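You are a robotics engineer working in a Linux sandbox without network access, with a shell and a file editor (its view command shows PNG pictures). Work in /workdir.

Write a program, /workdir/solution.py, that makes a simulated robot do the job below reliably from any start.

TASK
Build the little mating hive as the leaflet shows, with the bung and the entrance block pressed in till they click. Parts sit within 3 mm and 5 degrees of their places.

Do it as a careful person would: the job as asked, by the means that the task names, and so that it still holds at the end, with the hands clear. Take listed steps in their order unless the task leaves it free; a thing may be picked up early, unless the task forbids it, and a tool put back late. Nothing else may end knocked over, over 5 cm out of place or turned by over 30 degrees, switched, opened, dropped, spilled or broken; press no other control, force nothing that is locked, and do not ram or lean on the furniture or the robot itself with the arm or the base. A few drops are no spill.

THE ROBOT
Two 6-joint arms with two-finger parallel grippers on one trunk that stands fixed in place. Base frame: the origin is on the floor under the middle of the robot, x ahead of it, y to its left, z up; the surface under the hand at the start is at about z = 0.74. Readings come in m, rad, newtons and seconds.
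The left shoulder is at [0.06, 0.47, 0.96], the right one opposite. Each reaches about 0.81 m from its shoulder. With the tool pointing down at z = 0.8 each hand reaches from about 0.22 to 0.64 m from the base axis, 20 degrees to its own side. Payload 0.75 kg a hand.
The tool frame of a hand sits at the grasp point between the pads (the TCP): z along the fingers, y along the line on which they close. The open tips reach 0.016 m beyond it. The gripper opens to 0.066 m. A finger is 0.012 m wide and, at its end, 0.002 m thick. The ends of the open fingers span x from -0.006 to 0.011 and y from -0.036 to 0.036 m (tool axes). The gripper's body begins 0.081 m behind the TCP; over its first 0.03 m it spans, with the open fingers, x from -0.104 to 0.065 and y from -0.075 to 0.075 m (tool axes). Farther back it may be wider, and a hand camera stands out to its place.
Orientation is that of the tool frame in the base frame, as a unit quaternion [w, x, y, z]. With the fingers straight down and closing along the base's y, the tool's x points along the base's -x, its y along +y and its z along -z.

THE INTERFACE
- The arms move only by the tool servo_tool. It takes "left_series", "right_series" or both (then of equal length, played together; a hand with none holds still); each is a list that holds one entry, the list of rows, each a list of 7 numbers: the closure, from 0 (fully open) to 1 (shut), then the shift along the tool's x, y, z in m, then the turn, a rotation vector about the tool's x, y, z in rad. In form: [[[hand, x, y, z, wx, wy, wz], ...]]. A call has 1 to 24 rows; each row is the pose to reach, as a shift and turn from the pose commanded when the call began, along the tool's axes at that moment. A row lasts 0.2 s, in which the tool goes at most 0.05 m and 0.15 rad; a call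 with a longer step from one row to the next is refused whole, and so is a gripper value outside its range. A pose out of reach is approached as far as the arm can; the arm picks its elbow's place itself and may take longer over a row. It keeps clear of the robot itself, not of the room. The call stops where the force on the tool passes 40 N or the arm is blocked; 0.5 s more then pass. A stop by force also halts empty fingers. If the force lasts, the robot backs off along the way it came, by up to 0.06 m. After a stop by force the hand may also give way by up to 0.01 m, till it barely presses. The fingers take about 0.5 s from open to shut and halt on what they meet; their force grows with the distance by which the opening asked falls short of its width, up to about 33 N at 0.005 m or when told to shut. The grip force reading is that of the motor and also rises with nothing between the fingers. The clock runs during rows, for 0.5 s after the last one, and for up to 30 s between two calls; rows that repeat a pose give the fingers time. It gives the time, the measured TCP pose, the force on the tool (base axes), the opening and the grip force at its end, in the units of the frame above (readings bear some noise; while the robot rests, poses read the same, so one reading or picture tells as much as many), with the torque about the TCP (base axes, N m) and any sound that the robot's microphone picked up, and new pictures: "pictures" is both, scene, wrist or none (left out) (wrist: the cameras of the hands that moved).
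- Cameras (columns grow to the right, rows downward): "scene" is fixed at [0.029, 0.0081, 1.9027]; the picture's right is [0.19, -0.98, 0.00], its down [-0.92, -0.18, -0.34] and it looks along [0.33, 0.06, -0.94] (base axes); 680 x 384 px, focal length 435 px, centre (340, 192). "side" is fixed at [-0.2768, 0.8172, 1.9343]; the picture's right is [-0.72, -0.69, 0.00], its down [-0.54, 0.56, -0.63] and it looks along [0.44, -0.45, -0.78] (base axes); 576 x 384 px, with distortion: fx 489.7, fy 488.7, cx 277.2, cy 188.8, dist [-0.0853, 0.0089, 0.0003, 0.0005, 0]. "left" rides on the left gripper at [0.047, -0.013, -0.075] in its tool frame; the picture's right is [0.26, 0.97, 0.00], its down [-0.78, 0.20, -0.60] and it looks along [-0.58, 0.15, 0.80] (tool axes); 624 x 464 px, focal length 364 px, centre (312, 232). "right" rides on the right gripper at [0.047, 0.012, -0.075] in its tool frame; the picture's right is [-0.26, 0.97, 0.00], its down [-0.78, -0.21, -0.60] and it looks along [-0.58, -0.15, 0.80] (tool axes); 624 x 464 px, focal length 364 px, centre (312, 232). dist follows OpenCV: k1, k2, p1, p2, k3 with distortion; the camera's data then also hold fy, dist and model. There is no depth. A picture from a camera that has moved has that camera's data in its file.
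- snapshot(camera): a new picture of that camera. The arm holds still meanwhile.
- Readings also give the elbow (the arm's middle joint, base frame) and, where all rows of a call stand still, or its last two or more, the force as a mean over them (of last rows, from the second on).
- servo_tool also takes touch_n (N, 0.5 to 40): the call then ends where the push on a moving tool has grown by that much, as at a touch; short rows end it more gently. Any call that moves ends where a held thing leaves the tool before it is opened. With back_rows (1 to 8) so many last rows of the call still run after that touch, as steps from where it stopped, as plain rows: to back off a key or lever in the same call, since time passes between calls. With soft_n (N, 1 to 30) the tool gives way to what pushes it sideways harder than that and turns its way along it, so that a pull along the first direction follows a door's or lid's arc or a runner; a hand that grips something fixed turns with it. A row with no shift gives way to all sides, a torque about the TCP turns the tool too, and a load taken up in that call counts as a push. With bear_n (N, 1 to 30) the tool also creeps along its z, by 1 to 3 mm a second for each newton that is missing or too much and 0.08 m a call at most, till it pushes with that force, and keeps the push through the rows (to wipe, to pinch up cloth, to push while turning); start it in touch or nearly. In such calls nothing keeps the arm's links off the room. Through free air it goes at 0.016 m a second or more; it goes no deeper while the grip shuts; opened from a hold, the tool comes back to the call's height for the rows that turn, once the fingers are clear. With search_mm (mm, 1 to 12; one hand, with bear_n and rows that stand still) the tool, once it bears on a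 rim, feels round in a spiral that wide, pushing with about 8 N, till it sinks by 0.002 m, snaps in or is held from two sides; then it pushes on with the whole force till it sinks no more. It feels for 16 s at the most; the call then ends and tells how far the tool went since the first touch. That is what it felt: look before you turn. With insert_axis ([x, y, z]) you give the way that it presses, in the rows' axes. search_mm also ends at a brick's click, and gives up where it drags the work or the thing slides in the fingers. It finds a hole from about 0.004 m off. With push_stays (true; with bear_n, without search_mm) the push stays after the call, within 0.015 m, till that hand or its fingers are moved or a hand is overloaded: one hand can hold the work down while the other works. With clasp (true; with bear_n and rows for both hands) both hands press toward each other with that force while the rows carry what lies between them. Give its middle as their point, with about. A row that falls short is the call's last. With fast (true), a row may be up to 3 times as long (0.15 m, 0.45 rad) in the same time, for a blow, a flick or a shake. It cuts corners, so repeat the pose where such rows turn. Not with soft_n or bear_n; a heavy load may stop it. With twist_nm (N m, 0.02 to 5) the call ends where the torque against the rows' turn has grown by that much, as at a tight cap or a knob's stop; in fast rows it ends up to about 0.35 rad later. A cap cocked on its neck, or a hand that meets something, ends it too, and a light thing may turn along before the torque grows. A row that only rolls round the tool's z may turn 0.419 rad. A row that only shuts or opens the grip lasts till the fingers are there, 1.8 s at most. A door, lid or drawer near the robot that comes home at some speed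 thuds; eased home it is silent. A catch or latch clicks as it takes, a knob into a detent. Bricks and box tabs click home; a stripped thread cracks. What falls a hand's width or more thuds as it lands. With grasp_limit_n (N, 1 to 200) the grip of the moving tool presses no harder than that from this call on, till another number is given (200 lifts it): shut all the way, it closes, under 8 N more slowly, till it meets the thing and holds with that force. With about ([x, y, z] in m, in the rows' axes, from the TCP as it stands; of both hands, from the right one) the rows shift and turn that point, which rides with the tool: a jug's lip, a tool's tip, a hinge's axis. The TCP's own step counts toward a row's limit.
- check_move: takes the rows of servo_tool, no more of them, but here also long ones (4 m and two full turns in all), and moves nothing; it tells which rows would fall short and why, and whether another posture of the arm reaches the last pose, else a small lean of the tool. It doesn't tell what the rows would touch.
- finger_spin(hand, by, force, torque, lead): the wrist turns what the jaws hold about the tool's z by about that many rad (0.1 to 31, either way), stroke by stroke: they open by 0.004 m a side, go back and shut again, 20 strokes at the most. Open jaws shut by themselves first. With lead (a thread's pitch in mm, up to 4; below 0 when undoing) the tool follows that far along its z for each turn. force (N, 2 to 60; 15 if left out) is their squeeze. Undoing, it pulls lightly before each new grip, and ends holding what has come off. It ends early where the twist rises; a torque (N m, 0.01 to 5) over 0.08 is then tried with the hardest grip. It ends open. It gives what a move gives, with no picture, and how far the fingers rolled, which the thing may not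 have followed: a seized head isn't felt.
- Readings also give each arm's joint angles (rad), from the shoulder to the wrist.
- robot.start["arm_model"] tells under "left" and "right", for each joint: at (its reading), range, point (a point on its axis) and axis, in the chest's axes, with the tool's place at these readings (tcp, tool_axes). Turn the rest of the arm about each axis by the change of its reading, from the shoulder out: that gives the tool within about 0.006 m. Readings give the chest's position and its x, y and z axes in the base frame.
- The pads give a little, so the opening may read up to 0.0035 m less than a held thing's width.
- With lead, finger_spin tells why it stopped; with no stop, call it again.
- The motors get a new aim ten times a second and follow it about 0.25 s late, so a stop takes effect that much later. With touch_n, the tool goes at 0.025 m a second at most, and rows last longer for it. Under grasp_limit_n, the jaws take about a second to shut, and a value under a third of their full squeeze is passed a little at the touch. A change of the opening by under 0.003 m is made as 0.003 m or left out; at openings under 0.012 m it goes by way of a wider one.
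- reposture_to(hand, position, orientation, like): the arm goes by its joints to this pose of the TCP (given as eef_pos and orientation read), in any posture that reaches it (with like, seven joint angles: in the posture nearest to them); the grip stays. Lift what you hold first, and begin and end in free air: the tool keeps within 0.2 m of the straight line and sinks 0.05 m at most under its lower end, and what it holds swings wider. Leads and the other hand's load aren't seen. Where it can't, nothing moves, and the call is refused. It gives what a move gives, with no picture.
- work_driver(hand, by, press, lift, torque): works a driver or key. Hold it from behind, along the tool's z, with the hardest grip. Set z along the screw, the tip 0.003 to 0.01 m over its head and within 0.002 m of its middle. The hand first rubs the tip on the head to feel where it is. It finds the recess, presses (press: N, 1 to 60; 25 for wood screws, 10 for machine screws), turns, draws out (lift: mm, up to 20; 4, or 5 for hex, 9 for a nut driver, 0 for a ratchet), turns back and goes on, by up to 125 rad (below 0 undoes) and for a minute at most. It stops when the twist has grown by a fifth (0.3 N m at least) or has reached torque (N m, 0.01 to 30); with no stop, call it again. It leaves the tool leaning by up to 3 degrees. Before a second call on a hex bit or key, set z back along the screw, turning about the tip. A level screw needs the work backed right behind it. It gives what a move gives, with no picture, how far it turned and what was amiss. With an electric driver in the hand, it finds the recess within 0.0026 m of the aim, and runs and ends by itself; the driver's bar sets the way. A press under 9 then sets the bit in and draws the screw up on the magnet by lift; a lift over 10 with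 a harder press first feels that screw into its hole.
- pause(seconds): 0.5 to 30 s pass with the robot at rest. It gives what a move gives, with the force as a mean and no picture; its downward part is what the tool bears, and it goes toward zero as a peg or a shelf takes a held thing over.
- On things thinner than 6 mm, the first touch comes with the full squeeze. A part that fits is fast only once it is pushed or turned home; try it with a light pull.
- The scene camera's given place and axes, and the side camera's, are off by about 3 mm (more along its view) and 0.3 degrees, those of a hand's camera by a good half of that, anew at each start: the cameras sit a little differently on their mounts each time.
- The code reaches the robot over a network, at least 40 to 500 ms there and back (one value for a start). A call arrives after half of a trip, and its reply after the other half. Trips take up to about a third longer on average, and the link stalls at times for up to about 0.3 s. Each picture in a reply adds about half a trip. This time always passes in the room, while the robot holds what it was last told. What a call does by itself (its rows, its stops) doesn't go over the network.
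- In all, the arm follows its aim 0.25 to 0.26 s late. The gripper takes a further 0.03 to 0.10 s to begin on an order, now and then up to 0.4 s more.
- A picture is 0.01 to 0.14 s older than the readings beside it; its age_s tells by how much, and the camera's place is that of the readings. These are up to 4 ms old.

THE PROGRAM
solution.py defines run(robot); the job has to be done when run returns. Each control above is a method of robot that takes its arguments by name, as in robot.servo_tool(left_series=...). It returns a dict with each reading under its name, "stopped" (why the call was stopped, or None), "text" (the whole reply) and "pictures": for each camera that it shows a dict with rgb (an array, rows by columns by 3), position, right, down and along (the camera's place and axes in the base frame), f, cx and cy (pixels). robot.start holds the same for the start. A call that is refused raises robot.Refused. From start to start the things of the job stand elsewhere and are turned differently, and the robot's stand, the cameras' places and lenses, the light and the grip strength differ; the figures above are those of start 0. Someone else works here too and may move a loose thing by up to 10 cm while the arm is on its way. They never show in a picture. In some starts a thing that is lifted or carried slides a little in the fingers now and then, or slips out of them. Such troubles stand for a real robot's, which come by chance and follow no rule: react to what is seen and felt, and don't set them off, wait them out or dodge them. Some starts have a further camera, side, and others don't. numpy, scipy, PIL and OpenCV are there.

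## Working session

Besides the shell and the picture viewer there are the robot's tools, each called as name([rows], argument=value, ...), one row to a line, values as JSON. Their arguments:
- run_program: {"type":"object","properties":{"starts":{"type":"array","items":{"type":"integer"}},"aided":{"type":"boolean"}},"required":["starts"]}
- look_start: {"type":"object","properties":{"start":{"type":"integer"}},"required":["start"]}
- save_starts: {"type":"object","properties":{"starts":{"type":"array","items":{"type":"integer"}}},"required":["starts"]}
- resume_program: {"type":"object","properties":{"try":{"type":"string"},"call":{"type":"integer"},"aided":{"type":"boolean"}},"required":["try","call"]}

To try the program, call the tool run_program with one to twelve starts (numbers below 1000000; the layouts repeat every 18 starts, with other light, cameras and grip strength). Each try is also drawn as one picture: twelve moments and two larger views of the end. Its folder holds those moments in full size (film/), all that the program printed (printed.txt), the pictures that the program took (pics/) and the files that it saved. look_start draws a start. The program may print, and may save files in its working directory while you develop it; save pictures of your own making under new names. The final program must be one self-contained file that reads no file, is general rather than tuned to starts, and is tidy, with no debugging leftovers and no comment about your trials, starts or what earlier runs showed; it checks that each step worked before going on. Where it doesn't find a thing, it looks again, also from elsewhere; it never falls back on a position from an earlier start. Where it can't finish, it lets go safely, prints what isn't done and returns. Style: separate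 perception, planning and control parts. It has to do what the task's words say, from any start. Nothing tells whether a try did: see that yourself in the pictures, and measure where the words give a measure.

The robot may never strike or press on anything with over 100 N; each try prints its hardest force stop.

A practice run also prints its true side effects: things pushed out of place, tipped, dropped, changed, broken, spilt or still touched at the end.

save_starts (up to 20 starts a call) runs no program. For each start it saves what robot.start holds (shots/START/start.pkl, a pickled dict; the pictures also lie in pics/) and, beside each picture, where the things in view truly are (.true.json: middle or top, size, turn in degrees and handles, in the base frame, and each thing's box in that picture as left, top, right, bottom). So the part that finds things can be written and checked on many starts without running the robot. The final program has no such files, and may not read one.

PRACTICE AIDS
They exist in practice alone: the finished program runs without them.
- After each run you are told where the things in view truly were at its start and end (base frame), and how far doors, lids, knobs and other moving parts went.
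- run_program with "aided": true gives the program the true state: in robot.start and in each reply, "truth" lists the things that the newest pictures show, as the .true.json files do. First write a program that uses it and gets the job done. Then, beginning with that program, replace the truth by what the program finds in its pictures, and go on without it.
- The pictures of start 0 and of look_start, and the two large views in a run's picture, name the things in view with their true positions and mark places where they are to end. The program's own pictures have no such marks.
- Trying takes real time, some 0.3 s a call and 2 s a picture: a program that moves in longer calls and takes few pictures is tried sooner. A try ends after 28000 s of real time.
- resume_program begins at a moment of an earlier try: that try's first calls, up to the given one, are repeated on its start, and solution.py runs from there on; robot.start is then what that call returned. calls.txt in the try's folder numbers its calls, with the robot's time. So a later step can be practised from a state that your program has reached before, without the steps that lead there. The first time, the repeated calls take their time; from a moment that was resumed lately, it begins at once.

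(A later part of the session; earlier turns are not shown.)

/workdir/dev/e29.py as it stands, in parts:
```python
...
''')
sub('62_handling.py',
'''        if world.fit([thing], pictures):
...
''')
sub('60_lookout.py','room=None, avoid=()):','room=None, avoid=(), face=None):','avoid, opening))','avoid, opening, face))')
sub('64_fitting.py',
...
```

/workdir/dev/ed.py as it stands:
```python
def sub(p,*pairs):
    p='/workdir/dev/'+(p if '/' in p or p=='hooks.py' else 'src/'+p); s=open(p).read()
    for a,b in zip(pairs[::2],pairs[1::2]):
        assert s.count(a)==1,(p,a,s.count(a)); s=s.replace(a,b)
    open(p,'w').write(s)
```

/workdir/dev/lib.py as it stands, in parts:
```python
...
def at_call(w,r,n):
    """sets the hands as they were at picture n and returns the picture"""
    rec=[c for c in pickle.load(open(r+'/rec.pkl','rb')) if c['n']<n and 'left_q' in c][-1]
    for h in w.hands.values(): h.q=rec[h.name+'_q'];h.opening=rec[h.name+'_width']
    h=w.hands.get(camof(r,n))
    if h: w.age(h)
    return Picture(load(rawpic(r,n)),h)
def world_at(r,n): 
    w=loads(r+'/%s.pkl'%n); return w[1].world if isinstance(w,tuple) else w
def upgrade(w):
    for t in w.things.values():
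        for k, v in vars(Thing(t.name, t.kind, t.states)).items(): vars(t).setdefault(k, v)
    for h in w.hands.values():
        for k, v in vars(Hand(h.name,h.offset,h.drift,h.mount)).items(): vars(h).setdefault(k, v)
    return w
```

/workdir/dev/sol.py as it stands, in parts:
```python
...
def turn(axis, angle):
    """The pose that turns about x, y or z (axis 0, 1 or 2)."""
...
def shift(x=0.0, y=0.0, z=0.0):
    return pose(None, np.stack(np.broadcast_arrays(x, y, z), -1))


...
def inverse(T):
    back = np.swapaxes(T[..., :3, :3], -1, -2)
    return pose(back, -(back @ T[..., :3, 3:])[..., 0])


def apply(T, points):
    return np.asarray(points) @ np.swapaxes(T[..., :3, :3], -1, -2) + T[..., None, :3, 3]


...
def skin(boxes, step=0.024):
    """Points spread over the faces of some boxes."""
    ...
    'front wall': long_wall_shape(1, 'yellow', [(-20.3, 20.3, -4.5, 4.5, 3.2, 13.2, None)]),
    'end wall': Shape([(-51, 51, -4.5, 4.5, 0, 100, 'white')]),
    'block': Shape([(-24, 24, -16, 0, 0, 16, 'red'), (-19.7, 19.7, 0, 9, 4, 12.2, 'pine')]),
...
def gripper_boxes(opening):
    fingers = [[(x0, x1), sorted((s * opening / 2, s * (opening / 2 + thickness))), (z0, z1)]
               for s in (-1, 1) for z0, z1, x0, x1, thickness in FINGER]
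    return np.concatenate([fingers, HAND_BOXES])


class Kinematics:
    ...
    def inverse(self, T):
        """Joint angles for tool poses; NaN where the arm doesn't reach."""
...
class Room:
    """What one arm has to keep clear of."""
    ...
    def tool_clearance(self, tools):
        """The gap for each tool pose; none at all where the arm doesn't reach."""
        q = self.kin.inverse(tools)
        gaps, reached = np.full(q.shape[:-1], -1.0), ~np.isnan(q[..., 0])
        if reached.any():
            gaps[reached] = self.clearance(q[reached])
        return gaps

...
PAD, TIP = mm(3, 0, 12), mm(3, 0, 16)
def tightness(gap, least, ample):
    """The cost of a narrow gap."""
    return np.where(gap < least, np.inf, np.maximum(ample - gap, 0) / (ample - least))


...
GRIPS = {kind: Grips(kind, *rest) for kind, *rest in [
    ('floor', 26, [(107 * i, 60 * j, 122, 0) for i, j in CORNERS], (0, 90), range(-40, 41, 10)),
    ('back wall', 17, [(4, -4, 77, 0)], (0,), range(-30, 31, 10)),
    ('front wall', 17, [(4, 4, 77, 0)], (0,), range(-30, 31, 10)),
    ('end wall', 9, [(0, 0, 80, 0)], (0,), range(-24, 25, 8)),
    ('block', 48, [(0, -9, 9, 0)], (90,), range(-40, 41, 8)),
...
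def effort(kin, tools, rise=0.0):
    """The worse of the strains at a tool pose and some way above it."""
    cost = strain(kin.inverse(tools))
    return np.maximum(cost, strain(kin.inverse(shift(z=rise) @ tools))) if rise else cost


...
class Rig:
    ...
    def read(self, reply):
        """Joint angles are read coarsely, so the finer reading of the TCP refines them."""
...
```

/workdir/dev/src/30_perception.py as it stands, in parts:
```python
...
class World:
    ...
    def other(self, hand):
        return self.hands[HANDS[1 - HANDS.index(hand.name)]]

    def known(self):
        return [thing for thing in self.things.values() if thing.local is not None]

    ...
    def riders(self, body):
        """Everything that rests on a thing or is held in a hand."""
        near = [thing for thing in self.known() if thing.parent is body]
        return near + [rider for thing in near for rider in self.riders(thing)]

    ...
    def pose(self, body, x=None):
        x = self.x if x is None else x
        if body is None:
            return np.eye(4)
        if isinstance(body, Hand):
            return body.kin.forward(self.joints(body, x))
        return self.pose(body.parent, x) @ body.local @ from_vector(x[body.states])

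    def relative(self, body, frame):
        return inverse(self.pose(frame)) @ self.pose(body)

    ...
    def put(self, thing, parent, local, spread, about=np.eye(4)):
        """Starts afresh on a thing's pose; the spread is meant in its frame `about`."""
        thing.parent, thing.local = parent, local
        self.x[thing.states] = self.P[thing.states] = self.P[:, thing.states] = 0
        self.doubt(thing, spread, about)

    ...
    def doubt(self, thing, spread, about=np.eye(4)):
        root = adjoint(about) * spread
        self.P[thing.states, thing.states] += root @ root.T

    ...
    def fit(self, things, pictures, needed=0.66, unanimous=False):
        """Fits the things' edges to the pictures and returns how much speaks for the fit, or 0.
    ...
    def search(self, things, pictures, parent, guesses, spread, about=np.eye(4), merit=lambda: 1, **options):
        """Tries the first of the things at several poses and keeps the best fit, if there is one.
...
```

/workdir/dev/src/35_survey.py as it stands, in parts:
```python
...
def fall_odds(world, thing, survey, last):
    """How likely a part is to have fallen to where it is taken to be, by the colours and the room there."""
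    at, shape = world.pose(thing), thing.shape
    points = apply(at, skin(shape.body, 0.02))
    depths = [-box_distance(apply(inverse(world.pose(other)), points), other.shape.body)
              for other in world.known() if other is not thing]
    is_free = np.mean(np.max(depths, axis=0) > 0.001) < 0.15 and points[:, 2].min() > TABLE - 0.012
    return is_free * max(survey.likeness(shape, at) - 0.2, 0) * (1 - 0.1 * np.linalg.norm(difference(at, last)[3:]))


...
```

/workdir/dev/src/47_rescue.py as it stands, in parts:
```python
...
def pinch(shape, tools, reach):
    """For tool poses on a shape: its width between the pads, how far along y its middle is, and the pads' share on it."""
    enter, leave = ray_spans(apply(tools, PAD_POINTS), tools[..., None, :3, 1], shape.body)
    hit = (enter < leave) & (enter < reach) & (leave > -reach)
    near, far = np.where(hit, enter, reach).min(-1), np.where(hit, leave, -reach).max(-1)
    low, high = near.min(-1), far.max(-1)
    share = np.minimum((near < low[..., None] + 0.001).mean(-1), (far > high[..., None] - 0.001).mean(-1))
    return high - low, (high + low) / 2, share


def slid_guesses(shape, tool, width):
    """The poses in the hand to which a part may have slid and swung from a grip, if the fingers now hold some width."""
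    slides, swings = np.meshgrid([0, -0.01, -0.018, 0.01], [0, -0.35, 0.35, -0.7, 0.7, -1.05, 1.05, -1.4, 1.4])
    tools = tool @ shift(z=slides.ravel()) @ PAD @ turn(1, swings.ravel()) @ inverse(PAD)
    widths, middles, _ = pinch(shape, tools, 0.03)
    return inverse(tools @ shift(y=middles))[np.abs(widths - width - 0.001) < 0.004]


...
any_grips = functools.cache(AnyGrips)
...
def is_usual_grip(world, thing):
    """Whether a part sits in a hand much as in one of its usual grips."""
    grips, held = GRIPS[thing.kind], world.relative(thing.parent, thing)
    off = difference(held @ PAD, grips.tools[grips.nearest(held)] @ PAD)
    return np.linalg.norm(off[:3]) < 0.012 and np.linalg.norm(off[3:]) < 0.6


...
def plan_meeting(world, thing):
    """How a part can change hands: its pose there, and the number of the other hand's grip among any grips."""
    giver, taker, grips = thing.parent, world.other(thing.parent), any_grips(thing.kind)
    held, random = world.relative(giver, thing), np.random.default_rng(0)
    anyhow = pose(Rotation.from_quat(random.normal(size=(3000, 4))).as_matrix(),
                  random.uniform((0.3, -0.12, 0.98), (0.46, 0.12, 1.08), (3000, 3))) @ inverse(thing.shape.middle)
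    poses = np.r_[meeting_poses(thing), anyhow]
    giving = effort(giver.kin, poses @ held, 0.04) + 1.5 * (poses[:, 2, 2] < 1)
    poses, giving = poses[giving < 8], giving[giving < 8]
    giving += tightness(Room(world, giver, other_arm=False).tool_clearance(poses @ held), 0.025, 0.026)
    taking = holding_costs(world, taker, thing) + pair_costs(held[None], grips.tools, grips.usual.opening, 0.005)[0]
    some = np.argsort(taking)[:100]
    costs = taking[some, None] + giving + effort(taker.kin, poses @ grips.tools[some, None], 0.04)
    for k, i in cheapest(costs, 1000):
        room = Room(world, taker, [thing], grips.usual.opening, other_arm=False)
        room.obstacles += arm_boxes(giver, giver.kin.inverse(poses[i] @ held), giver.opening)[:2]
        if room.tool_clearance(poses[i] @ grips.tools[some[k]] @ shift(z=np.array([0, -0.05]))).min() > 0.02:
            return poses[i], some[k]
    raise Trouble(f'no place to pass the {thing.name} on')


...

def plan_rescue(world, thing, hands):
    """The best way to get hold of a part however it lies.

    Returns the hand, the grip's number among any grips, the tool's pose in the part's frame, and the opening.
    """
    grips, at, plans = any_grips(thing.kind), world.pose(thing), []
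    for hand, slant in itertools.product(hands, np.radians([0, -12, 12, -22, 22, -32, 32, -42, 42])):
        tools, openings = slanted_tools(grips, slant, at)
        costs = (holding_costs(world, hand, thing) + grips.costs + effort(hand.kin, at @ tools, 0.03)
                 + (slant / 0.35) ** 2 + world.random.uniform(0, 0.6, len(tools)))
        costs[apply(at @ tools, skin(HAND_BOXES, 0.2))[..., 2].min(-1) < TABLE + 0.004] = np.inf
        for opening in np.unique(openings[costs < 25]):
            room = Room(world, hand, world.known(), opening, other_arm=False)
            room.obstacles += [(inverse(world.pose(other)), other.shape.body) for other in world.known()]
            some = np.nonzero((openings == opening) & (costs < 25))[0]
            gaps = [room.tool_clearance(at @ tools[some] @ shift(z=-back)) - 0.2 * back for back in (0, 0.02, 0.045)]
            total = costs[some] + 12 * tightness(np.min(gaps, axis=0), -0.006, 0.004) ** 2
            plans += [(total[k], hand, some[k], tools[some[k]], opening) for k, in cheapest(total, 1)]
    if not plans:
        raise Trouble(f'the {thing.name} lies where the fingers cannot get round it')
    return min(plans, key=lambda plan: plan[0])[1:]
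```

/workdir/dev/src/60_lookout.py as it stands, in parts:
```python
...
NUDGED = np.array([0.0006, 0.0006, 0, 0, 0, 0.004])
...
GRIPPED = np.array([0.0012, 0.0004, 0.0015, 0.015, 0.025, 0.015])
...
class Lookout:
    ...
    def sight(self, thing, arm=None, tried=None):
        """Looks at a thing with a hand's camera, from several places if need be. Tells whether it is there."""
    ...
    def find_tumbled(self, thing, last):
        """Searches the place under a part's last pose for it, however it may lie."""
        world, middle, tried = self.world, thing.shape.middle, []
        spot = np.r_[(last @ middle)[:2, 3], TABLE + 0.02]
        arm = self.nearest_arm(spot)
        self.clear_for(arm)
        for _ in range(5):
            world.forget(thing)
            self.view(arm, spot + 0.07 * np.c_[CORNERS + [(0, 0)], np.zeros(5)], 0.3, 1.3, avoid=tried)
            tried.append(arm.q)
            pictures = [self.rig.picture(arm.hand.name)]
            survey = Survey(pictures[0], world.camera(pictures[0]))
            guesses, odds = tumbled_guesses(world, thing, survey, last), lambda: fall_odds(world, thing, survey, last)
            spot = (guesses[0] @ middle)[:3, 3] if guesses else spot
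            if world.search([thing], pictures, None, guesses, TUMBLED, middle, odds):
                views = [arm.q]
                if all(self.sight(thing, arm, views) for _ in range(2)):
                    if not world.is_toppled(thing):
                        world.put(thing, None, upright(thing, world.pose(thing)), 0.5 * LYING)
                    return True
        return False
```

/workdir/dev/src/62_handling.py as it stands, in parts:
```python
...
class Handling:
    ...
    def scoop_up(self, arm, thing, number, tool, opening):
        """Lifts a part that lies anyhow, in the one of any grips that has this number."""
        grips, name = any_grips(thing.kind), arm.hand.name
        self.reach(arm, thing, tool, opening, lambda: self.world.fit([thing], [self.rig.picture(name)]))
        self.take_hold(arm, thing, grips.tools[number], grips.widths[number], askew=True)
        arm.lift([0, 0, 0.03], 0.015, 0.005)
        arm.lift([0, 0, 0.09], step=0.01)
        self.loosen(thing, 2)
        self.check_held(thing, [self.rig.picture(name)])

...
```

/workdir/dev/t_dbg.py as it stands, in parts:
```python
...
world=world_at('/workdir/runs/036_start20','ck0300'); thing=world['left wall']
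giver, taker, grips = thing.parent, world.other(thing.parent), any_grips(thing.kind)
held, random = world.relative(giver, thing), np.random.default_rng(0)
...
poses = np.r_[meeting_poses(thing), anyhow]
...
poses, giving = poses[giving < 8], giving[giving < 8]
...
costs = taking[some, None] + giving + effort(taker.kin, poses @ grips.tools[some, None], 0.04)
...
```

```bash
cd /workdir; sed -n 1,200p dev/src/64_fitting.py
```

```text
class Fitting:
    """Lowers the part that the left hand holds into its place, while the right hand's camera watches."""

    SIDEWAYS = np.array([0, 0, 0, 0.7, -0.7, 0, 1.3, -1.3]) / 1000

    def __init__(self, job, thing):
        self.world, self.rig, self.lookout, self.handling = job.world, job.rig, job.lookout, job.handling
        self.arm, self.helper, self.floor = job.left, job.right, job.floor
        self.thing, self.gates = thing, GATES[thing.kind]
        places = places_of(thing)
        tools = self.world.pose(self.floor) @ places @ self.world.relative(self.arm.hand, thing)
        self.seat = places[effort(self.arm.kin, tools, self.gates[0] + 0.02).argmin()]
        self.foot, self.aside = shift(z=thing.shape.bounds[2, 0]), np.eye(4)

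    @property
    def place(self):
        """Where on the floor the part is to go."""
        return self.seat

    def tool(self, rise=0.0, out=0.0):
        """The tool's pose that has the part this far above its place, and in front of it."""
        return (self.world.pose(self.floor) @ shift(0, -out, rise) @ self.place @ self.aside
                @ self.world.relative(self.arm.hand, self.thing))

    def offset(self):
        """The part's foot against its place: shifts and turns in the part's axes."""
        return to_vector(inverse(self.place @ self.foot) @ self.world.relative(self.thing, self.floor) @ self.foot)

    def drops(self):
        """How much lower than in its middle the part's foot is at its +x end and at its +y side."""
        return self.offset()[[4, 3]] * [1, -1] * self.thing.shape.bounds[:2, 1]

    def height(self):
        """How far the highest corner of the part's foot is above its place."""
        return self.offset()[2] + np.abs(self.drops()).sum()

    def hover(self):
        """The tool's pose from which the fitting begins."""
        return self.tool(self.gates[0] + 0.03)

    def approach(self, tool):
        """Brings the left hand to a pose over the hive, and posts the right hand's camera clear of its way down."""
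        self.handling.make_way(self.helper, self.arm, self.arm.solve(tool))
        self.arm.travel(self.arm.solve(tool))
        floor, room = self.world.pose(self.floor), Room(self.world, self.helper.hand, opening=FULL_OPENING)
        room.add_arm(self.arm.hand, self.arm.solve(shift(z=-self.gates[0] - 0.03) @ tool), FULL_OPENING)
        room.add(self.thing, floor @ self.place)
        outline = self.thing.shape.corners * [1.15, 1.15, 0] + np.tile([[0, 0, -0.02], [0, 0, 0.025]], (4, 1))
        points = apply(floor @ shift(z=self.gates[0]) @ self.place @ self.foot, outline)
        face = (floor @ self.place)[:3, 1] if self.thing.kind.endswith('wall') else None
        self.lookout.view(self.helper, points, 0.24, 0.7, room, self.thing.watched_from, face)
        self.thing.watched_from.append(self.helper.q)

    def look(self, cameras=HANDS):
        pictures = [self.rig.picture(name) for name in cameras]
        before = self.world.pose(self.floor)
        if not self.lookout.confirm(self.floor, pictures):
            raise Trouble('the hive is not seen')
        if np.linalg.norm((self.world.pose(self.floor) - before)[:3, 3]) > 0.03:
            raise Trouble('the hive has moved')
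        self.handling.check_held(self.thing, pictures)

    def touched(self):
        """Allows for what a touch may have done to the part in the fingers and to the hive."""
        self.handling.loosen(self.thing, 0.7)
        self.world.doubt(self.floor, NUDGED)

    def bring_over(self):
        self.approach(self.hover())
        self.handling.loosen(self.thing, 0.5)
        self.look()
        if not is_well_held(self.world, self.thing):
            raise Trouble(f'the {self.thing.name} has shifted in the fingers')

    def line_up(self, rise):
        """Brings the part to a height over its place; if it is seen to stay higher, lifts it and comes again."""
        for _ in range(3):
            self.arm.straight(self.tool(rise), 0.008)
            self.look()
            if self.height() < rise + 0.008:
                return
            self.arm.lift([0, 0, 0.015], step=0.008)
        raise Trouble(f'the {self.thing.name} catches on something')

    def offer(self, gate, depth):
        """Lines the part up over a rim and lowers it gently."""
        arm = self.arm
        self.line_up(gate + 0.008)
        point = self.world.relative(self.thing, arm.hand) @ self.foot
        for rise in (0.006, 0.0045, 0.003):
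            arm.settle(self.tool(gate + rise), 0.0004, point, 2)
        self.lower(gate - depth)

    def lower(self, rise):
        self.arm.straight(self.tool(rise), 0.003, free=False)
        self.touched()
        self.look()

    def is_past(self, gate, misses):
        """Whether the part is seen to be past a rim and to go on down, or to be home if the rim is a low one."""
        if gate > 0.03:
            if self.height() > gate - 0.002 or np.linalg.norm(self.offset()[3:5]) > 0.027:
                return False
            self.lower(gate - 0.02)
            return self.height() < gate - 0.012
        accepted = 1.6 if gate else min(0.45 + 0.07 * misses, 0.85)
        return self.height() < 0.0035 and misfit(self.thing, self.world.relative(self.thing, self.floor)) < accepted

    def pass_gate(self, gate):
        """Offers the part to a rim. If it keeps missing, aims toward its lower end and swings the other aside."""
        half, downhill, self.aside = self.thing.shape.bounds[:2, 1], np.zeros(2), np.eye(4)
        for misses, sideways in enumerate(self.SIDEWAYS):
            if misses > 1 and gate:
                low = np.sign(self.drops()) * (np.abs(self.drops()) > 0.001)
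                downhill = 0.6 * downhill + 0.0007 * low
                across = np.eye(2)[half.argmin()] * sideways / (2 if low.any() else 1)
                self.aside = shift(*downhill + across) @ turn(2, np.linalg.det([across, low]) / half.max())
            self.offer(gate, 0.008 if gate > 0.03 else gate + 0.003)
            if self.is_past(gate, misses):
                return
        raise Trouble(f'the {self.thing.name} does not go in')

    def turn_back(self):
        """Has the grooves hold a wall that has swung in the fingers, while the hand turns back about the pads."""
        world, hand, thing = self.world, self.arm.hand, self.thing
        self.arm.straight(self.tool(0.07), 0.008, free=False)
        held = world.relative(thing, hand)
        swings = np.array([to_vector(held @ tool)[3:] for tool in GRIPS[thing.kind].tools])
        swing = swings[(crowding_costs(thing.name) + np.linalg.norm(swings, axis=1) ** 2).argmin(), 1]
        held = PAD @ turn(1, -swing) @ inverse(PAD) @ held
        world.put(thing, hand, held, GRIPPED, inverse(held) @ PAD)
        self.arm.straight(self.tool(0.06), 0.004, free=False)

    def insert(self):
        for gate in self.gates:
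            self.pass_gate(gate)
        if self.gates[-1] > 0.03:
            if is_cramped(self.world, self.thing):
                self.turn_back()
            self.arm.straight(self.tool(-0.004), 0.008, free=False)
            if self.offset()[2] > 0.004:
                raise Trouble(f'the {self.thing.name} sticks on its way down')

    def release(self):
        """Lets go, and sees where the part and its loose neighbours have come to rest."""
        world, loose = self.world, self.world['feeder']
        self.handling.let_go(self.arm, self.thing, self.floor, self.place, SEATED, 0.007)
        world.doubt(self.floor, 3 * NUDGED)
        if loose.parent is self.floor and self.thing.kind in ('feeder', 'excluder'):
            world.doubt(loose, 3 * NUDGED)
        if not self.lookout.confirm(self.thing, [self.rig.picture(name) for name in HANDS]):
            self.lookout.locate(self.thing, self.arm)

    def fit(self):
        self.bring_over()
        self.insert()
        self.release()


class PressFitting(Fitting):
    """A push fit: the part is started in its hole and then pressed till it clicks.

    WAY is the push's direction on the floor; FACE is where shut fingertips can push on the part.
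    """

    WAY = FACE = None

    def backing(self, force):
        """The aims of the arms that take up the push."""
        return {}

    def hears_click(self):
        return 'snap' in self.rig.heard or 'click' in self.rig.heard

    def press(self, goal, point):
        """Has a point on the tool push ever harder, with the tool kept straight."""
        arm, axes, trim = self.arm, self.world.pose(self.floor)[:3, :3], np.zeros(6)
        with contextlib.suppress(Stopped):
            for force in range(3, 34, 3):
                if self.hears_click() or force > 15 and np.linalg.norm(arm.hand.force) > 37:
                    break
                trimmed = goal @ point @ from_vector(trim) @ inverse(point)
                push = axes @ (force * np.array(self.WAY) - [0, 0, 3])
                self.rig.play({arm: [arm.pushing(trimmed, push, point)] * 3, **self.backing(force)})
                trim[3:] += 0.8 * arm.error(goal)[3:] @ (goal @ point)[:3, :3]
        with contextlib.suppress(Stopped):
            self.rig.relax([arm, *self.backing(0)])
        self.thing.clicked = self.hears_click()
        self.world.doubt(self.floor, 2 * NUDGED)

    def insert(self):
        for _ in range(2):
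            self.start_in()
            self.press(self.tool(), self.world.relative(self.thing, self.arm.hand) @ self.thing.shape.middle)
            if self.thing.clicked:
                return
            self.handling.loosen(self.thing, 2)
            self.look()

    def push_home(self):
```

```bash
cd /workdir/dev; grep -n "class Thing" -A16 src/30_perception.py; grep -n "def difference" -A5 src/10_geometry.py; grep -n "def forget" -A8 src/30_perception.py; sed -n '/    def fit(/,$p' src/30_perception.py
```

```text
3:class Thing:
4-    """A part or stand. It rests on the table (parent None), on a thing, or in a hand."""
5-
6-    def __init__(self, name, kind, states):
7-        self.name, self.kind, self.shape, self.states = name, kind, SHAPES[kind], states
8-        self.parent = self.local = self.last_seen = self.grip_width = None
9-        self.clicked, self.watched_from = False, []
10-
11-
12-class Hand:
13-    """An arm as the cameras know it.
14-
15-    Its true joint angles are the readings plus a lasting offset and a part
16-    that drifts with the posture; its camera sits slightly off its mount.
17-    """
18-
19-    def __init__(self, name, offset, drift, mount):
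68:def difference(goal, now):
69-    """The shift and rotation vector, in base axes, from one pose to another."""
70-    return to_vector(pose(goal[:3, :3] @ now[:3, :3].T, goal[:3, 3] - now[:3, 3]))
71-
72-
73-def blend(start, end, share):
269:    def forget(self, thing):
270-        if thing.local is not None and self.base(thing).local is not None:
271-            thing.last_seen = self.pose(thing)
272-        thing.parent = thing.local = None
273-
274-    def doubt(self, thing, spread, about=np.eye(4)):
275-        root = adjoint(about) * spread
276-        self.P[thing.states, thing.states] += root @ root.T
277-
    def fit(self, things, pictures, needed=0.66, unanimous=False):
        """Fits the things' edges to the pictures and returns how much speaks for the fit, or 0.

        Guesses drawn from the filter's doubt are improved side by side; the filter
        takes up the best one if it is plausible and matches well. A picture that
        disagrees with the others is left out, unless they have to be unanimous.
        """
        values, vectors = np.linalg.eigh(self.P)
        root = vectors[:, values > 1e-13] * np.sqrt(values[values > 1e-13])
        trace = self._trace(things, pictures, self.x, root)
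        if len(trace.weight) < 10:
            return 0.0
        doubt = np.percentile(np.linalg.norm(trace.flow, axis=(1, 2)) / trace.grain, 75)
        starts = [(np.zeros(root.shape[1]), int(min(2 * doubt + 4, 30)), 1)]
        if doubt > 5:
            starts += [(z, 10, 3 / doubt) for z in trace.rough_guesses(self.random)]
        matches = [match for start in starts if (match := self._refine(things, pictures, root, *start))]
        if not matches:
            return 0.0
        best = max(matches, key=lambda match: match.score)
        agreeing = [p for k, p in enumerate(pictures) if best.share(best.trace.shot == k, 0) >= 0.5]
        if 0 < len(agreeing) < len(np.unique(best.trace.shot)):
            return 0.0 if unanimous else self.fit(things, agreeing, needed)
        if not self._convinces(things, best, needed):
            return 0.0
        self.x = self.x + best.spread @ best.step
        self.P = self.P - best.spread @ (np.eye(len(best.step)) - np.linalg.inv(best.information)) @ best.spread.T
        return best.score

    def _convinces(self, things, match, needed):
        """Whether a fit lays enough of all the edges, and of the first thing's, on edges in the pictures."""
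        def share(members):
            return match.share(np.array([thing in members for thing in things])[match.trace.number])

        shares = share(things), max(share(things[:1]), share(things[:1] + self.riders(things[0])))
        return min(shares) > needed - 0.07 and max(shares) > needed and match.is_plausible()

    def search(self, things, pictures, parent, guesses, spread, about=np.eye(4), merit=lambda: 1, **options):
        """Tries the first of the things at several poses and keeps the best fit, if there is one.

        merit tells how likely the world is, apart from the pictures, as a fit has left it.
        """
        thing = things[0]
        start = best = 0.0, self.x, self.P, thing.parent, thing.local
        for local in guesses:
            self.x, self.P = start[1].copy(), start[2].copy()
            self.put(thing, parent, local, spread, about)
            match = self.fit(things, pictures, **options) * merit()
            if match > best[0]:
                best = match, self.x, self.P, parent, local
        match, self.x, self.P, thing.parent, thing.local = best
        return match


def settle(slopes, where, strength, weight, guesses, blur, noise=0.35):
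    """Draws each guess toward the edges near it, ever more narrowly, and keeps the best.

    The guesses are in units of their prior spread. Returns the best one, its
    information matrix, and how well it lays each piece of outline on an edge.
    """
    unit = np.eye(slopes.shape[1])
    outer = (slopes[:, :, None] * slopes[:, None]).reshape(len(slopes), -1)
    for width in np.r_[np.geomspace(max(blur, 1), 0.5, 7), 0.5, 0.5]:
        near = strength * np.exp(-0.5 * ((where - (guesses @ slopes.T)[..., None]) / width) ** 2)
        total = near.sum(2)
        share = weight / (total + 0.15) / max(noise, 0.7 * width) ** 2
        score = np.log1p(total / 0.15) @ weight - 0.5 * (guesses ** 2).sum(1)
        information = ((total * share) @ outer).reshape(-1, *unit.shape) + unit
        pull = ((near * where).sum(2) * share) @ slopes
        order = np.argsort(-score)[:max(1, int(0.7 * len(score)))]
        guesses = np.linalg.solve(information[order], pull[order, :, None])[..., 0]
    best = order[0]
    return guesses[0], information[best], np.minimum(2 * total[best], 1)
```

```bash
cd /workdir/dev; cat > /tmp/e1.py <<'EOF'
from ed import sub
sub('47_rescue.py',
'''def plan_rescue(world, thing, hands):''',
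'''def scooping_costs(world, hand, thing, tools, opening):
    """What it costs to come at some tool poses: the fingertips may brush what is there, the rest of the hand not."""
    tips, rest = (Room(world, hand, skip, opening, other_arm=False) for skip in (world.known(), [thing]))
    tips.obstacles += [(inverse(world.pose(other)), other.shape.body) for other in world.known()]
    rest.points = skin(gripper_boxes(opening)[np.r_[4:6, 10:17]], 0.016)
    gaps = [[room.tool_clearance(tools @ shift(z=-back)) - share * back for back in (0, 0.02, 0.045)]
            for room, share in ((tips, 0.2), (rest, 0.05))]
    tip_gaps, rest_gaps = np.min(gaps, axis=1)
    return 12 * tightness(tip_gaps, -0.006, 0.004) ** 2 + 6 * tightness(rest_gaps, 0.001, 0.012) ** 2


def plan_rescue(world, thing, hands):''',
'''        for opening in np.unique(openings[costs < 25]):
            room = Room(world, hand, world.known(), opening, other_arm=False)
            room.obstacles += [(inverse(world.pose(other)), other.shape.body) for other in world.known()]
            some = np.nonzero((openings == opening) & (costs < 25))[0]
            gaps = [room.tool_clearance(at @ tools[some] @ shift(z=-back)) - 0.2 * back for back in (0, 0.02, 0.045)]
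            total = costs[some] + 12 * tightness(np.min(gaps, axis=0), -0.006, 0.004) ** 2
''',
'''        for tried in thing.scooped_at:
            costs += 4 * np.exp(-(((at @ tools - tried)[:, :3, 2:] / [0.4, 0.03]) ** 2).sum((1, 2)))
        for opening in np.unique(openings[costs < 25]):
            some = np.nonzero((openings == opening) & (costs < 25))[0]
            total = costs[some] + scooping_costs(world, hand, thing, at @ tools[some], opening)
''',
'''    return np.linalg.norm(off[:3]) < 0.012 and np.linalg.norm(off[3:]) < 0.6''',
'''    return np.linalg.norm(off[:3] / [0.012, 0.012, 0.025]) < 1 and np.linalg.norm(off[3:]) < 0.6''',
'''    giving = effort(giver.kin, poses @ held, 0.04) + 1.5 * (poses[:, 2, 2] < 1)
''',
'''    levers = np.linalg.norm((poses @ (held @ PAD - thing.shape.middle))[:, :2, 3], axis=1)
    giving = effort(giver.kin, poses @ held, 0.04) + 1.5 * (poses[:, 2, 2] < 1) + 40 * levers
''',
'poses, giving = poses[giving < 8], giving[giving < 8]','poses, giving = poses[giving < 10], giving[giving < 10]',
'''    """For tool poses on a shape: its width between the pads, how far along y its middle is, and the pads' share on it."""''',
'''    """For tool poses on a shape: the width between the pads, how far along y its middle is, and their share on it."""''',
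'''    """The poses in the hand to which a part may have slid and swung from a grip, if the fingers now hold some width."""''',
'''    """The poses in the hand to which a part may have slid and swung from a grip, by the width now held."""''')
sub('30_perception.py','self.clicked, self.watched_from = False, []','self.clicked, self.watched_from, self.scooped_at = False, [], []')
sub('62_handling.py','''        grips, name = any_grips(thing.kind), arm.hand.name
''','''        grips, name = any_grips(thing.kind), arm.hand.name
        thing.scooped_at.append(self.world.pose(thing) @ tool)
''')
sub('35_survey.py','''    points = apply(at, skin(shape.body, 0.02))
''','''    points = apply(at, skin(shape.body + [0.0014, -0.0014], 0.02))
''','''np.mean(np.max(depths, axis=0) > 0.001) < 0.15''','''np.mean(np.max(depths, axis=0) > 0.001) < 0.12''')
sub('60_lookout.py','''                if all(self.sight(thing, arm, views) for _ in range(2)):''','''                if all(self.sight(thing, arm, views) for _ in range(2)) and odds():''')
EOF
python /tmp/e1.py; cp /tmp/e1.py /tmp/x.py; PYTHONPATH=. python /tmp/e1.py 2>&1 | tail -3; cd ..; dev/build.sh; cd dev; ls /tmp/tum_* ; timeout 500 python t_res.py; cat t_tum.py
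```

```text
/tmp/tum_feed_44.pkl
/tmp/tum_feed_46.pkl
/tmp/tum_feed_48.pkl
/tmp/tum_fron_204.pkl
/tmp/tum_fron_206.pkl
/tmp/tum_fron_208.pkl
/tmp/tum_left_208.pkl
/tmp/tum_left_210.pkl
/tmp/tum_left_212.pkl
front wall left no 7 pad [ 4.  4. 77.] z [   0.    0. -100.] y [  -0. -100.    0.] w 17 cost 0.0 slant -32 open 66 at [581. 357. 781.] z [ 84.  -7. -53.] y [-53.   5. -85.] strain 2.4 6s
  well held
left wall left no 98 pad [-44.   0.  87.] z [92.  0. 38.] y [  0. 100.   0.] w 9 cost 1.5 slant -42 open 66 at [490. 537. 787.] z [ 47. -63. -61.] y [-21.  59. -78.] strain 0.0 4s
  -> right no 262 pad [36.  0. 46.] z [-71.   0. -71.] y [  0. 100.   0.] w 9 cost 0.3 at [360.  40. 970.] up [  0.   0. 100.] strain 0.5 0.0 1.0s
  -> left no 2 pad [ 0.  0. 80.] z [ 28.   0. -96.] y [  0. 100.   0.] w 9 cost 0.1 at [300.  40. 970.] up [  0.   0. 100.] strain 0.0 0.0 0.9s
  well held
left wall left no 37 pad [-38.   0.   7.] z [-38.   0.  92.] y [  0. 100.   0.] w 9 cost 1.5 slant -42 open 66 at [492. 534. 788.] z [ 48. -57. -67.] y [-22.  65. -72.] strain 0.0 2s
  -> right no 77 pad [-35.   0.  48.] z [ 92.   0. -38.] y [  0. 100.   0.] w 9 cost 0.3 at [ 401.    8. 1024.] up [-73. -17. -66.] strain 0.0 0.0 1.0s
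  -> left no 11 pad [ 0.  0. 80.] z [-28.   0. -96.] y [  -0. -100.    0.] w 9 cost 0.1 at [300.  40. 970.] up [  0.   0. 100.] strain 0.0 0.0 0.9s
  well held
feeder right no 410 pad [ 0. -2. 89.] z [  0.  38. -92.] y [-100.   -0.   -0.] w 34 cost 2.1 slant 42 open 66 at [374. -59. 792.] z [-43.  24. -87.] y [-85.  21.  48.] strain 0.1 5s
  stands at [260. -20. 740.]
from lib import *
import time,copy
ims=[]
for r,ck,name,ns in (('028_start20','ck0206','left wall',(208,210,212)),('026_start12','ck0037','feeder',(44,46,48))):
    r='/workdir/runs/'+r; row=[]
    for n in ns:
        w=upgrade(world_at(r,ck)); t=w[name]; last=t.last_seen; p=at_call(w,r,n); t0=time.time()
        sv=Survey(p,w.camera(p)); g=tumbled_guesses(w,t,sv,last); t1=time.time()
        m=w.search([t],[p],None,g,TUMBLED,t.shape.middle,lambda: fall_odds(w,t,sv,last))
        at=w.pose(t)@t.shape.middle if m else g[0]@t.shape.middle
        print(name,n,"like %.2f"%sv.likeness(t.shape,w.pose(t)) if m else "-",'%.0f'%m,'mid',at[:3,3]*1e3,'up',at[2,:3]*100,'z axis',at[:3,2]*100,'guess no',[k for k,x in enumerate(g) if x is t.local],'%.0fs %.0fs'%(t1-t0,time.time()-t1),flush=True)
        if not m: w.put(t,None,g[0],TUMBLED)
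        else: pickle.dump((w.pose(t)),open('/tmp/tum_%s_%d.pkl'%(name[:4],n),'wb'))
        row.append(cv2.resize(draw(w,p,[t])[...,::-1],(468,348),interpolation=cv2.INTER_AREA))
    ims.append(np.hstack(row))
cv2.imwrite('/workdir/view/w.png',np.vstack(ims))Traceback (most recent call last):
  File "/tmp/e1.py", line 1, in <module>
    from ed import sub
ModuleNotFoundError: No module named 'ed'
```

```bash
cd /workdir; grep -n "setdefault\|upgrade" dev/hooks.py | head -5; ls runs/030_start56/ck*.pkl | tr '\n' ' '; grep -n "build right wall" runs/030_start56/log.txt | head -3; awk '/build right wall/{f=1} f{print; n++} n>34{exit}' runs/030_start56/log.txt | cut -c1-190
```

```text
172:                for k, v in vars(Thing(t.name, t.kind, t.states)).items(): vars(t).setdefault(k, v)
runs/030_start56/ck0021.pkl runs/030_start56/ck0079.pkl runs/030_start56/ck0085.pkl runs/030_start56/ck0122.pkl runs/030_start56/ck0161.pkl runs/030_start56/ck0199.pkl runs/030_start56/ck0237.pkl runs/030_start56/ck0280.pkl runs/030_start56/ck0324.pkl runs/030_start56/ck0388.pkl runs/030_start56/ck0451.pkl runs/030_start56/ck0510.pkl runs/030_start56/ck0572.pkl runs/030_start56/ck0635.pkl runs/030_start56/ck0693.pkl runs/030_start56/ck0742.pkl runs/030_start56/ck0787.pkl runs/030_start56/ck0837.pkl 141:199 400s  build right wall
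199 400s  build right wall
200 400s   glance feeder 0.55 ~4/-4, bung 0.55 ~4/-60, roof 0.78 ~0/-180
200 400s   sight right wall left
204 413s    FAIL right wall [204] 0.84 chi 4/14 ri0.41x51 ra0.96x177 fr0.97x48 
204 413s    fit rack [204] 0.85 chi 3/14 ra0.96x177 ri0.43x51 fr1.00x48 
204 413s    FAIL right wall [204] 0.84 chi 2/14 ri0.42x51 ra0.96x176 fr0.94x47 
204 413s    s-FAIL right wall [204] 0.86 chi 1/14 ri0.53x51 ra0.96x176 fr0.94x47 =0
204 413s    s-FAIL right wall [204] 0.84 chi 1/14 ri0.44x48 ra0.96x165 fr0.97x45 =0
204 413s    s-FAIL right wall [204] 0.83 chi 1/15 ri0.47x48 ra0.92x189 fr0.94x47 =0
204 413s    fit rack [204] 0.96 chi 0/4 ra0.96x176 
204 413s    FAIL right wall [204] 0.42 chi 1/5 ri0.42x51 
204 413s    fit front wall [204] 0.94 chi 0/5 fr0.94x47 
204 413s    s-fit right wall [204] 0.80 chi 19/6 ri0.80x70 =12
204 413s    s-FAIL right wall [204] 0.62 chi 1/6 ri0.62x50 =0
204 413s    s-FAIL right wall [204] 0.54 chi 1/6 ri0.54x52 =0
204 413s    s-FAIL right wall [204] 0.47 chi 2/6 ri0.47x55 =0
204 413s    s-FAIL right wall [204] 0.44 chi 1/6 ri0.44x55 =0
204 413s    s-FAIL right wall [204] 0.50 chi 0/6 ri0.50x53 =0
204 413s    s-FAIL right wall [204] 0.46 chi 1/6 ri0.46x51 =0
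204 413s    s-FAIL right wall [204] 0.51 chi 1/6 ri0.51x50 =0
204 413s    s-FAIL right wall [204] 0.57 chi 19/6 ri0.57x49 =0
204 413s    s-fit right wall [204] 0.93 chi 11/6 ri0.93x47 =16
204 413s    s-fit right wall [204] 0.93 chi 2/6 ri0.93x47 =18
204 413s    s-fit right wall [204] 0.93 chi 6/6 ri0.93x47 =17
204 413s    s-fit right wall [204] 0.92 chi 26/6 ri0.92x47 =15
204 413s    s-FAIL right wall [204] 0.41 chi 1/6 ri0.41x49 =0
204 413s    s-FAIL right wall [204] 0.36 chi 3/6 ri0.36x49 =0
204 413s    fit rack [204] 0.95 chi 0/14 ra0.96x192 ri0.91x47 fr0.94x47 
204 413s    fit right wall [204] 0.95 chi 0/14 ri0.91x47 ra0.96x192 fr0.94x47 
204 413s   pick left right wall
206 418s    fit right wall [206] 0.96 chi 6/11 ri1.00x56 ra0.98x101 fr0.88x43 
209 423s    close err [ 0.7  0.  -0.4 -1.7  0.2 -3.2] lean 0 pad [ 0.  0. 80.] q [  28   60  143    0  112 -114] width 8.0
212 427s    fit right wall [212] 1.00 chi 1/4 ri1.00x36 
216 437s   fit floor [215, 216] 0.92 chi 12/19 fl0.91x455 ba0.96x151 le0.95x32 | 0.95x263 0.90x375 
216 437s   fit right wall [215, 216] 0.97 chi 5/7 ri0.97x83 | 1.00x36 0.94x47 
```

```bash
cd /workdir; sed -n '20,75p' dev/src/30_perception.py | head -5; grep -n "^class \|^    def \|^def " dev/src/30_perception.py | tr '\n' ';' | cut -c1-2200; sed -n '/^class Match/,/^class World/p' dev/src/30_perception.py; grep -n "^GRIPPED\|^LYING\|^TUMBLED\|^JOLTED\|^ASKEW\|^SEATED\|^NUDGED" dev/src/*.py
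```

```text
        self.name, self.kin = name, Kinematics(name)
        self.offset, self.drift, self.mount = offset, drift, mount
        self.q = self.q_seen = self.force = self.camera = None
        self.opening, self.lens = FULL_OPENING, None

3:class Thing:;6:    def __init__(self, name, kind, states):;12:class Hand:;19:    def __init__(self, name, offset, drift, mount):;25:    def hides(self, eye, rays, opening):;34:    def sees(self, points, opening):;41:class Lens:;42:    def __init__(self, data):;46:    def project(self, camera, points):;52:class Picture(Lens):;53:    def __init__(self, data, hand=None):;62:    def gaps(self):;73:    def edge_gap(self, pixels, headings):;77:    def edge_peaks(self, pixels, halves, normals, reach):;94:def ray_spans(starts, rays, boxes):;100:def crosses_boxes(eye, rays, boxes):;106:def crosses_hull(eye, rays, planes):;113:def crosses_rounds(eye, rays, rounds):;124:class Trace:;132:    def __init__(self, pictures, pixels, halves, flow, scale, weight, number, shot):;139:    def basis(self):;144:    def edges(self, reach):;150:    def rough_guesses(self, random, count=3):;176:class Match:;179:    def __init__(self, trace, spread, step, information, hits):;183:    def share(self, pieces, doubt=0.3):;187:    def is_plausible(self):;191:class World:;198:    def __init__(self):;212:    def __getitem__(self, name):;215:    def other(self, hand):;218:    def known(self):;221:    def lying(self):;224:    def riders(self, body):;230:    def base(thing):;234:    def correction(self, hand, x=None):;238:    def joints(self, hand, x=None):;241:    def pose(self, body, x=None):;249:    def relative(self, body, frame):;252:    def is_toppled(self, thing):;257:    def camera(self, picture, x=None):;263:    def put(self, thing, parent, local, spread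, about=np.eye(4)):;269:    def forget(self, thing):;274:    def doubt(self, thing, spread, about=np.eye(4)):;278:    def mistrust(self, hand, share):;284:    def age(self, hand):;294:    def _motion(self, body, x):;306:    def hidden(self, eye, points, x):;321:    def outline(self, thing, picture, x):;341:    def _trace(self, things, pictures, x, root):;360:    def _refine(self, things, pictures, root, z, reach, scatter):;379:    def fit(self, things, pictures, needed=0.66, unanimous=False):;408:    def _convinces(self, things, match, needed):;416:    def search(self, things, pictures, parent, guesses, spread, about=np.eye(4), merit=lambd
class Match:
    """A step, in units of a spread of states, and how well it lays each piece of a trace on an edge."""

    def __init__(self, trace, spread, step, information, hits):
        self.trace, self.spread, self.step, self.information, self.hits = trace, spread, step, information, hits
        self.score = max((2 * hits - 1) @ trace.weight - 0.1 * step @ step, 1e-3)

    def share(self, pieces, doubt=0.3):
        weight = self.trace.weight * pieces
        return self.hits @ weight / (weight.sum() + doubt + 1e-9)

    def is_plausible(self):
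        return self.step @ self.step < 25 + 3 * len(self.step)


class World:
dev/src/60_lookout.py:4:LYING = np.array([0.005, 0.005, 0.0002, 0.001, 0.001, 0.04])
dev/src/60_lookout.py:5:NUDGED = np.array([0.0006, 0.0006, 0, 0, 0, 0.004])
dev/src/60_lookout.py:7:JOLTED = np.array([0.0005, 0.0003, 0, 0.025, 0, 0])
dev/src/60_lookout.py:8:GRIPPED = np.array([0.0012, 0.0004, 0.0015, 0.015, 0.025, 0.015])
dev/src/60_lookout.py:9:SEATED = np.array([0.0007, 0.0007, 0.0004, 0.006, 0.006, 0.008])
dev/src/60_lookout.py:10:ASKEW = np.array([0.003, 0.003, 0.003, 0.05, 0.05, 0.04])
dev/src/60_lookout.py:11:TUMBLED = np.array([0.008, 0.008, 0.008, 0.14, 0.14, 0.14])
```

```bash
cd /workdir/dev; cat > t_roll.py <<'EOF'
from lib import *
import time,copy
np.set_printoptions(suppress=True,precision=1,linewidth=200)
def cases():
    for r in sorted(glob.glob('/workdir/runs/029_start*')+glob.glob('/workdir/runs/030_start*')):
        L=open(r+'/log.txt').read().split('\n')
        for name in ('left wall','right wall'):
            k=[i for i,l in enumerate(L) if l.endswith('build '+name)]
            if not k: continue
            ck=int(L[k[0]].split()[0])
            for l in L[k[0]:k[0]+120]:
                m=re.search(r'fit %s \[(\d+), (\d+)\]'%name,l)
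                if m: yield r,name,ck,int(m[1]),int(m[2]); break
out=[]
for r,name,ck,a,b in cases():
    try:
        w=upgrade(world_at(r,'ck%04d'%ck)); t=w[name]; ps=[at_call(w,r,a),at_call(w,r,b)]
    except Exception as e: print(r,e); continue
    h=w.hands['left']; w.doubt(w['floor'],3*NUDGED); t.parent=t.local=None
    w.fit([w['floor']]+w.riders(w['floor']),ps)
    g=GRIPS['end wall'].tools[::2]
    if not w.search([t],ps,h,inverse(g),GRIPPED*2,g[0]@PAD,unanimous=True): print(r,name,'nofit'); continue
    out.append((r,name,copy.deepcopy(w),a,b))
    held=w.relative(t,h); mid=t.shape.middle; x,P=w.x,w.P; sc=[]
    for roll in (0,np.pi/2):
        w.x,w.P=x.copy(),P.copy()
        w.put(t,h,held@mid@turn(1,roll)@inverse(mid),np.array([.004,.002,.004,.03,.03,.03]),mid)
        sc.append(w.fit([t],ps,0.5,unanimous=True))
    print(r[-11:],name,np.array(sc),'%.1f'%(sc[0]-sc[1]),flush=True)
    pickle.dump((r,name,ck,a,b,held,x,P),open('/tmp/roll_%s_%s.pkl'%(r[-11:],name[0]),'wb'))
EOF
timeout 550 python t_roll.py; sed -n '/^class Trace/,/^class Match/p' src/30_perception.py | sed -n 1,27p;  sed -n '/    def _trace/,/    def fit(/p' src/30_perception.py; sed -n '/def edge_peaks/,/^def ray_spans/p' src/30_perception.py
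```

```text
029_start25 left wall [32.3 21.1] 11.2
029_start25 right wall [27.8 20.1] 7.7
029_start29 left wall [31.3 27. ] 4.2
029_start29 right wall [28.6 27. ] 1.6
029_start32 left wall [26.9 20.3] 6.6
029_start32 right wall [25.9 23.6] 2.3
029_start36 left wall [24.6 16.2] 8.4
029_start36 right wall [23.5 19. ] 4.5
029_start37 left wall [27.4 21.8] 5.6
029_start37 right wall [24.  24.7] -0.8
029_start38 left wall [29.8 23.4] 6.4
029_start38 right wall [24.7 24.4] 0.2
029_start39 left wall [27.8 24.9] 2.8
029_start39 right wall [29.3 20.6] 8.7
029_start41 left wall [27.7 28. ] -0.3
029_start41 right wall [30.8 28.3] 2.4
029_start42 left wall [30.6 27.6] 3.0
029_start42 right wall [24.  21.9] 2.2
029_start44 left wall [29.2 25.7] 3.5
029_start44 right wall [24.9 23.5] 1.3
030_start45 left wall [34.5 26.7] 7.8
030_start45 right wall [29.1 25. ] 4.0
030_start46 left wall [30.2 22.9] 7.2
030_start46 right wall [27.2 21.3] 5.9
030_start48 left wall [28.1 24.3] 3.8
030_start48 right wall [25.9 19.5] 6.4
030_start50 left wall [27.3 21.9] 5.3
030_start50 right wall [25.2 24. ] 1.2
030_start51 left wall [29.2 23.7] 5.5
030_start51 right wall [27.7 23.1] 4.6
030_start52 left wall [31.1 25.1] 6.0
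030_start52 right wall [32.4 28.8] 3.6
030_start53 left wall [29.7 25.6] 4.1
030_start53 right wall [28.4 24.7] 3.7
030_start54 left wall [30.1 27.8] 2.3
030_start54 right wall [27.8 25.3] 2.5
030_start55 left wall [29.6 21.7] 8.0
030_start55 right wall [25.8 24.5] 1.3
030_start56 left wall [33.1 27. ] 6.1
030_start56 right wall [27.1 27.2] -0.1
030_start57 left wall [24.  22.3] 1.7
030_start57 right wall [28.9 26.9] 2.0
class Trace:
    """Pieces of outline in some pictures: where they lie, how they run, and how the doubts move them.

    Distances across a piece count in grains: a pixel, or the width of a bevel if that shows larger.
    """

    BEVEL = 0.0008

    def __init__(self, pictures, pixels, halves, flow, scale, weight, number, shot):
        self.pictures, self.pixels, self.halves, self.flow = pictures, pixels, halves, flow
        self.weight, self.number, self.shot = weight, number, shot
        self.grain = np.maximum(self.BEVEL * scale, 1)
        self.normals = halves[:, ::-1] * [-1, 1] * (self.grain / np.linalg.norm(halves, axis=1))[:, None]
        self.slopes = (self.normals[:, None] @ flow)[:, 0] / self.grain[:, None] ** 2

    def basis(self):
        """The directions of doubt that the pictures can tell about."""
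        gains, basis = np.linalg.eigh(self.slopes.T @ (self.slopes * self.weight[:, None]))
        return basis[:, gains > min(0.02, gains[-1] / 2)][:, -24:]

    def edges(self, reach):
        """For each piece: its motion across itself, and the distances and strengths of the edges near it."""
        found = [self.pictures[k].edge_peaks(self.pixels[self.shot == k], self.halves[self.shot == k],
                                             self.normals[self.shot == k], reach) for k in np.unique(self.shot)]
        return (self.slopes, *map(np.concatenate, zip(*found)))

    def rough_guesses(self, random, count=3):
    def _trace(self, things, pictures, x, root):
        """The outlines in the pictures at the state x, and how the columns of root move them."""
        rows = []
        for shot, picture in enumerate(pictures):
            camera = self.camera(picture, x)
            own = self._motion(picture.hand, x)
            if picture.hand:
                own[:, picture.hand.mount] = adjoint(camera)
            for number, thing in enumerate(things):
                middles, halves, weights = self.outline(thing, picture, x)
                pixels, seen = picture.project(camera, middles)
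                pull = np.eye(3)[:2] - seen[:, :2, None] / seen[:, 2:, None] * [0, 0, 1]
                pull = pull * picture.focal / seen[:, 2:, None] @ camera[:3, :3].T
                flow = np.concatenate([pull, np.cross(middles[:, None], pull)], 2)
                rows.append((pixels, picture.project(camera, middles + halves)[0] - pixels,
                             flow @ ((self._motion(thing, x) - own) @ root), picture.focal / seen[:, 2],
                             weights, np.full(len(middles), number), np.full(len(middles), shot)))
        return Trace(pictures, *map(np.concatenate, zip(*rows)))

    def _refine(self, things, pictures, root, z, reach, scatter):
        """Draws a guess, in units of root, on to the edges near the outlines."""
        for stage in range(5):
            trace = self._trace(things, pictures, self.x + root @ z, root)
            if len(trace.weight) < 10:
                return None
            slopes, where, strength = trace.edges(reach)
            basis = trace.basis()
            guesses = (z @ basis)[None]
            if stage < 2 and reach > 4:
                guesses = np.r_[guesses, guesses + scatter * self.random.normal(size=(4 * reach, basis.shape[1]))]
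            step, information, hits = settle(slopes @ basis, where + (slopes @ z)[:, None], strength,
                                              trace.weight, guesses, min(reach / 4, 4))
            moved = np.percentile(np.abs(slopes @ (basis @ step - z)), 90)
            z, reach = basis @ step, 8 if moved > 4 else 4
            if moved < 0.5:
                break
        return Match(trace, root @ basis, step, information, hits)

    def fit(self, things, pictures, needed=0.66, unanimous=False):
    def edge_peaks(self, pixels, halves, normals, reach):
        """The distances and strengths of the strongest edges across each piece of outline."""
        steps = np.arange(-reach - 1.5, reach + 1.6, 0.5)
        grid = (pixels[:, None, None] + np.linspace(-1, 1, 5)[:, None, None] * halves[:, None, None]
                + steps[:, None] * normals[:, None, None]).reshape(-1, len(steps), 2).astype('f4')
        strips = cv2.remap(self.image, grid, None, cv2.INTER_CUBIC, borderMode=cv2.BORDER_REPLICATE)
        strips = strips.reshape(len(pixels), 5, len(steps), 3)
        slopes = strips[:, :, 2:] - strips[:, :, :-2]
        slope = np.linalg.norm(slopes.mean(1), axis=2)
        level = slope / (np.linalg.norm(slopes, axis=3).mean(1) + 1e-3)
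        before, here, after = slope[:, :-2], slope[:, 1:-1], slope[:, 2:]
        strength = (here > before) * (here >= after) * here ** 2 / (here ** 2 + 25) * level[:, 1:-1] ** 4
        where = steps[2:-2] + 0.25 * (before - after) / np.minimum(before - 2 * here + after, -1e-6)
        best = np.argsort(-strength * (1 - 0.5 * np.abs(steps[2:-2]) / reach), axis=1)[:, :2 + reach // 4]
        return np.take_along_axis(where, best, 1), np.take_along_axis(strength, best, 1)


def ray_spans(starts, rays, boxes):
```

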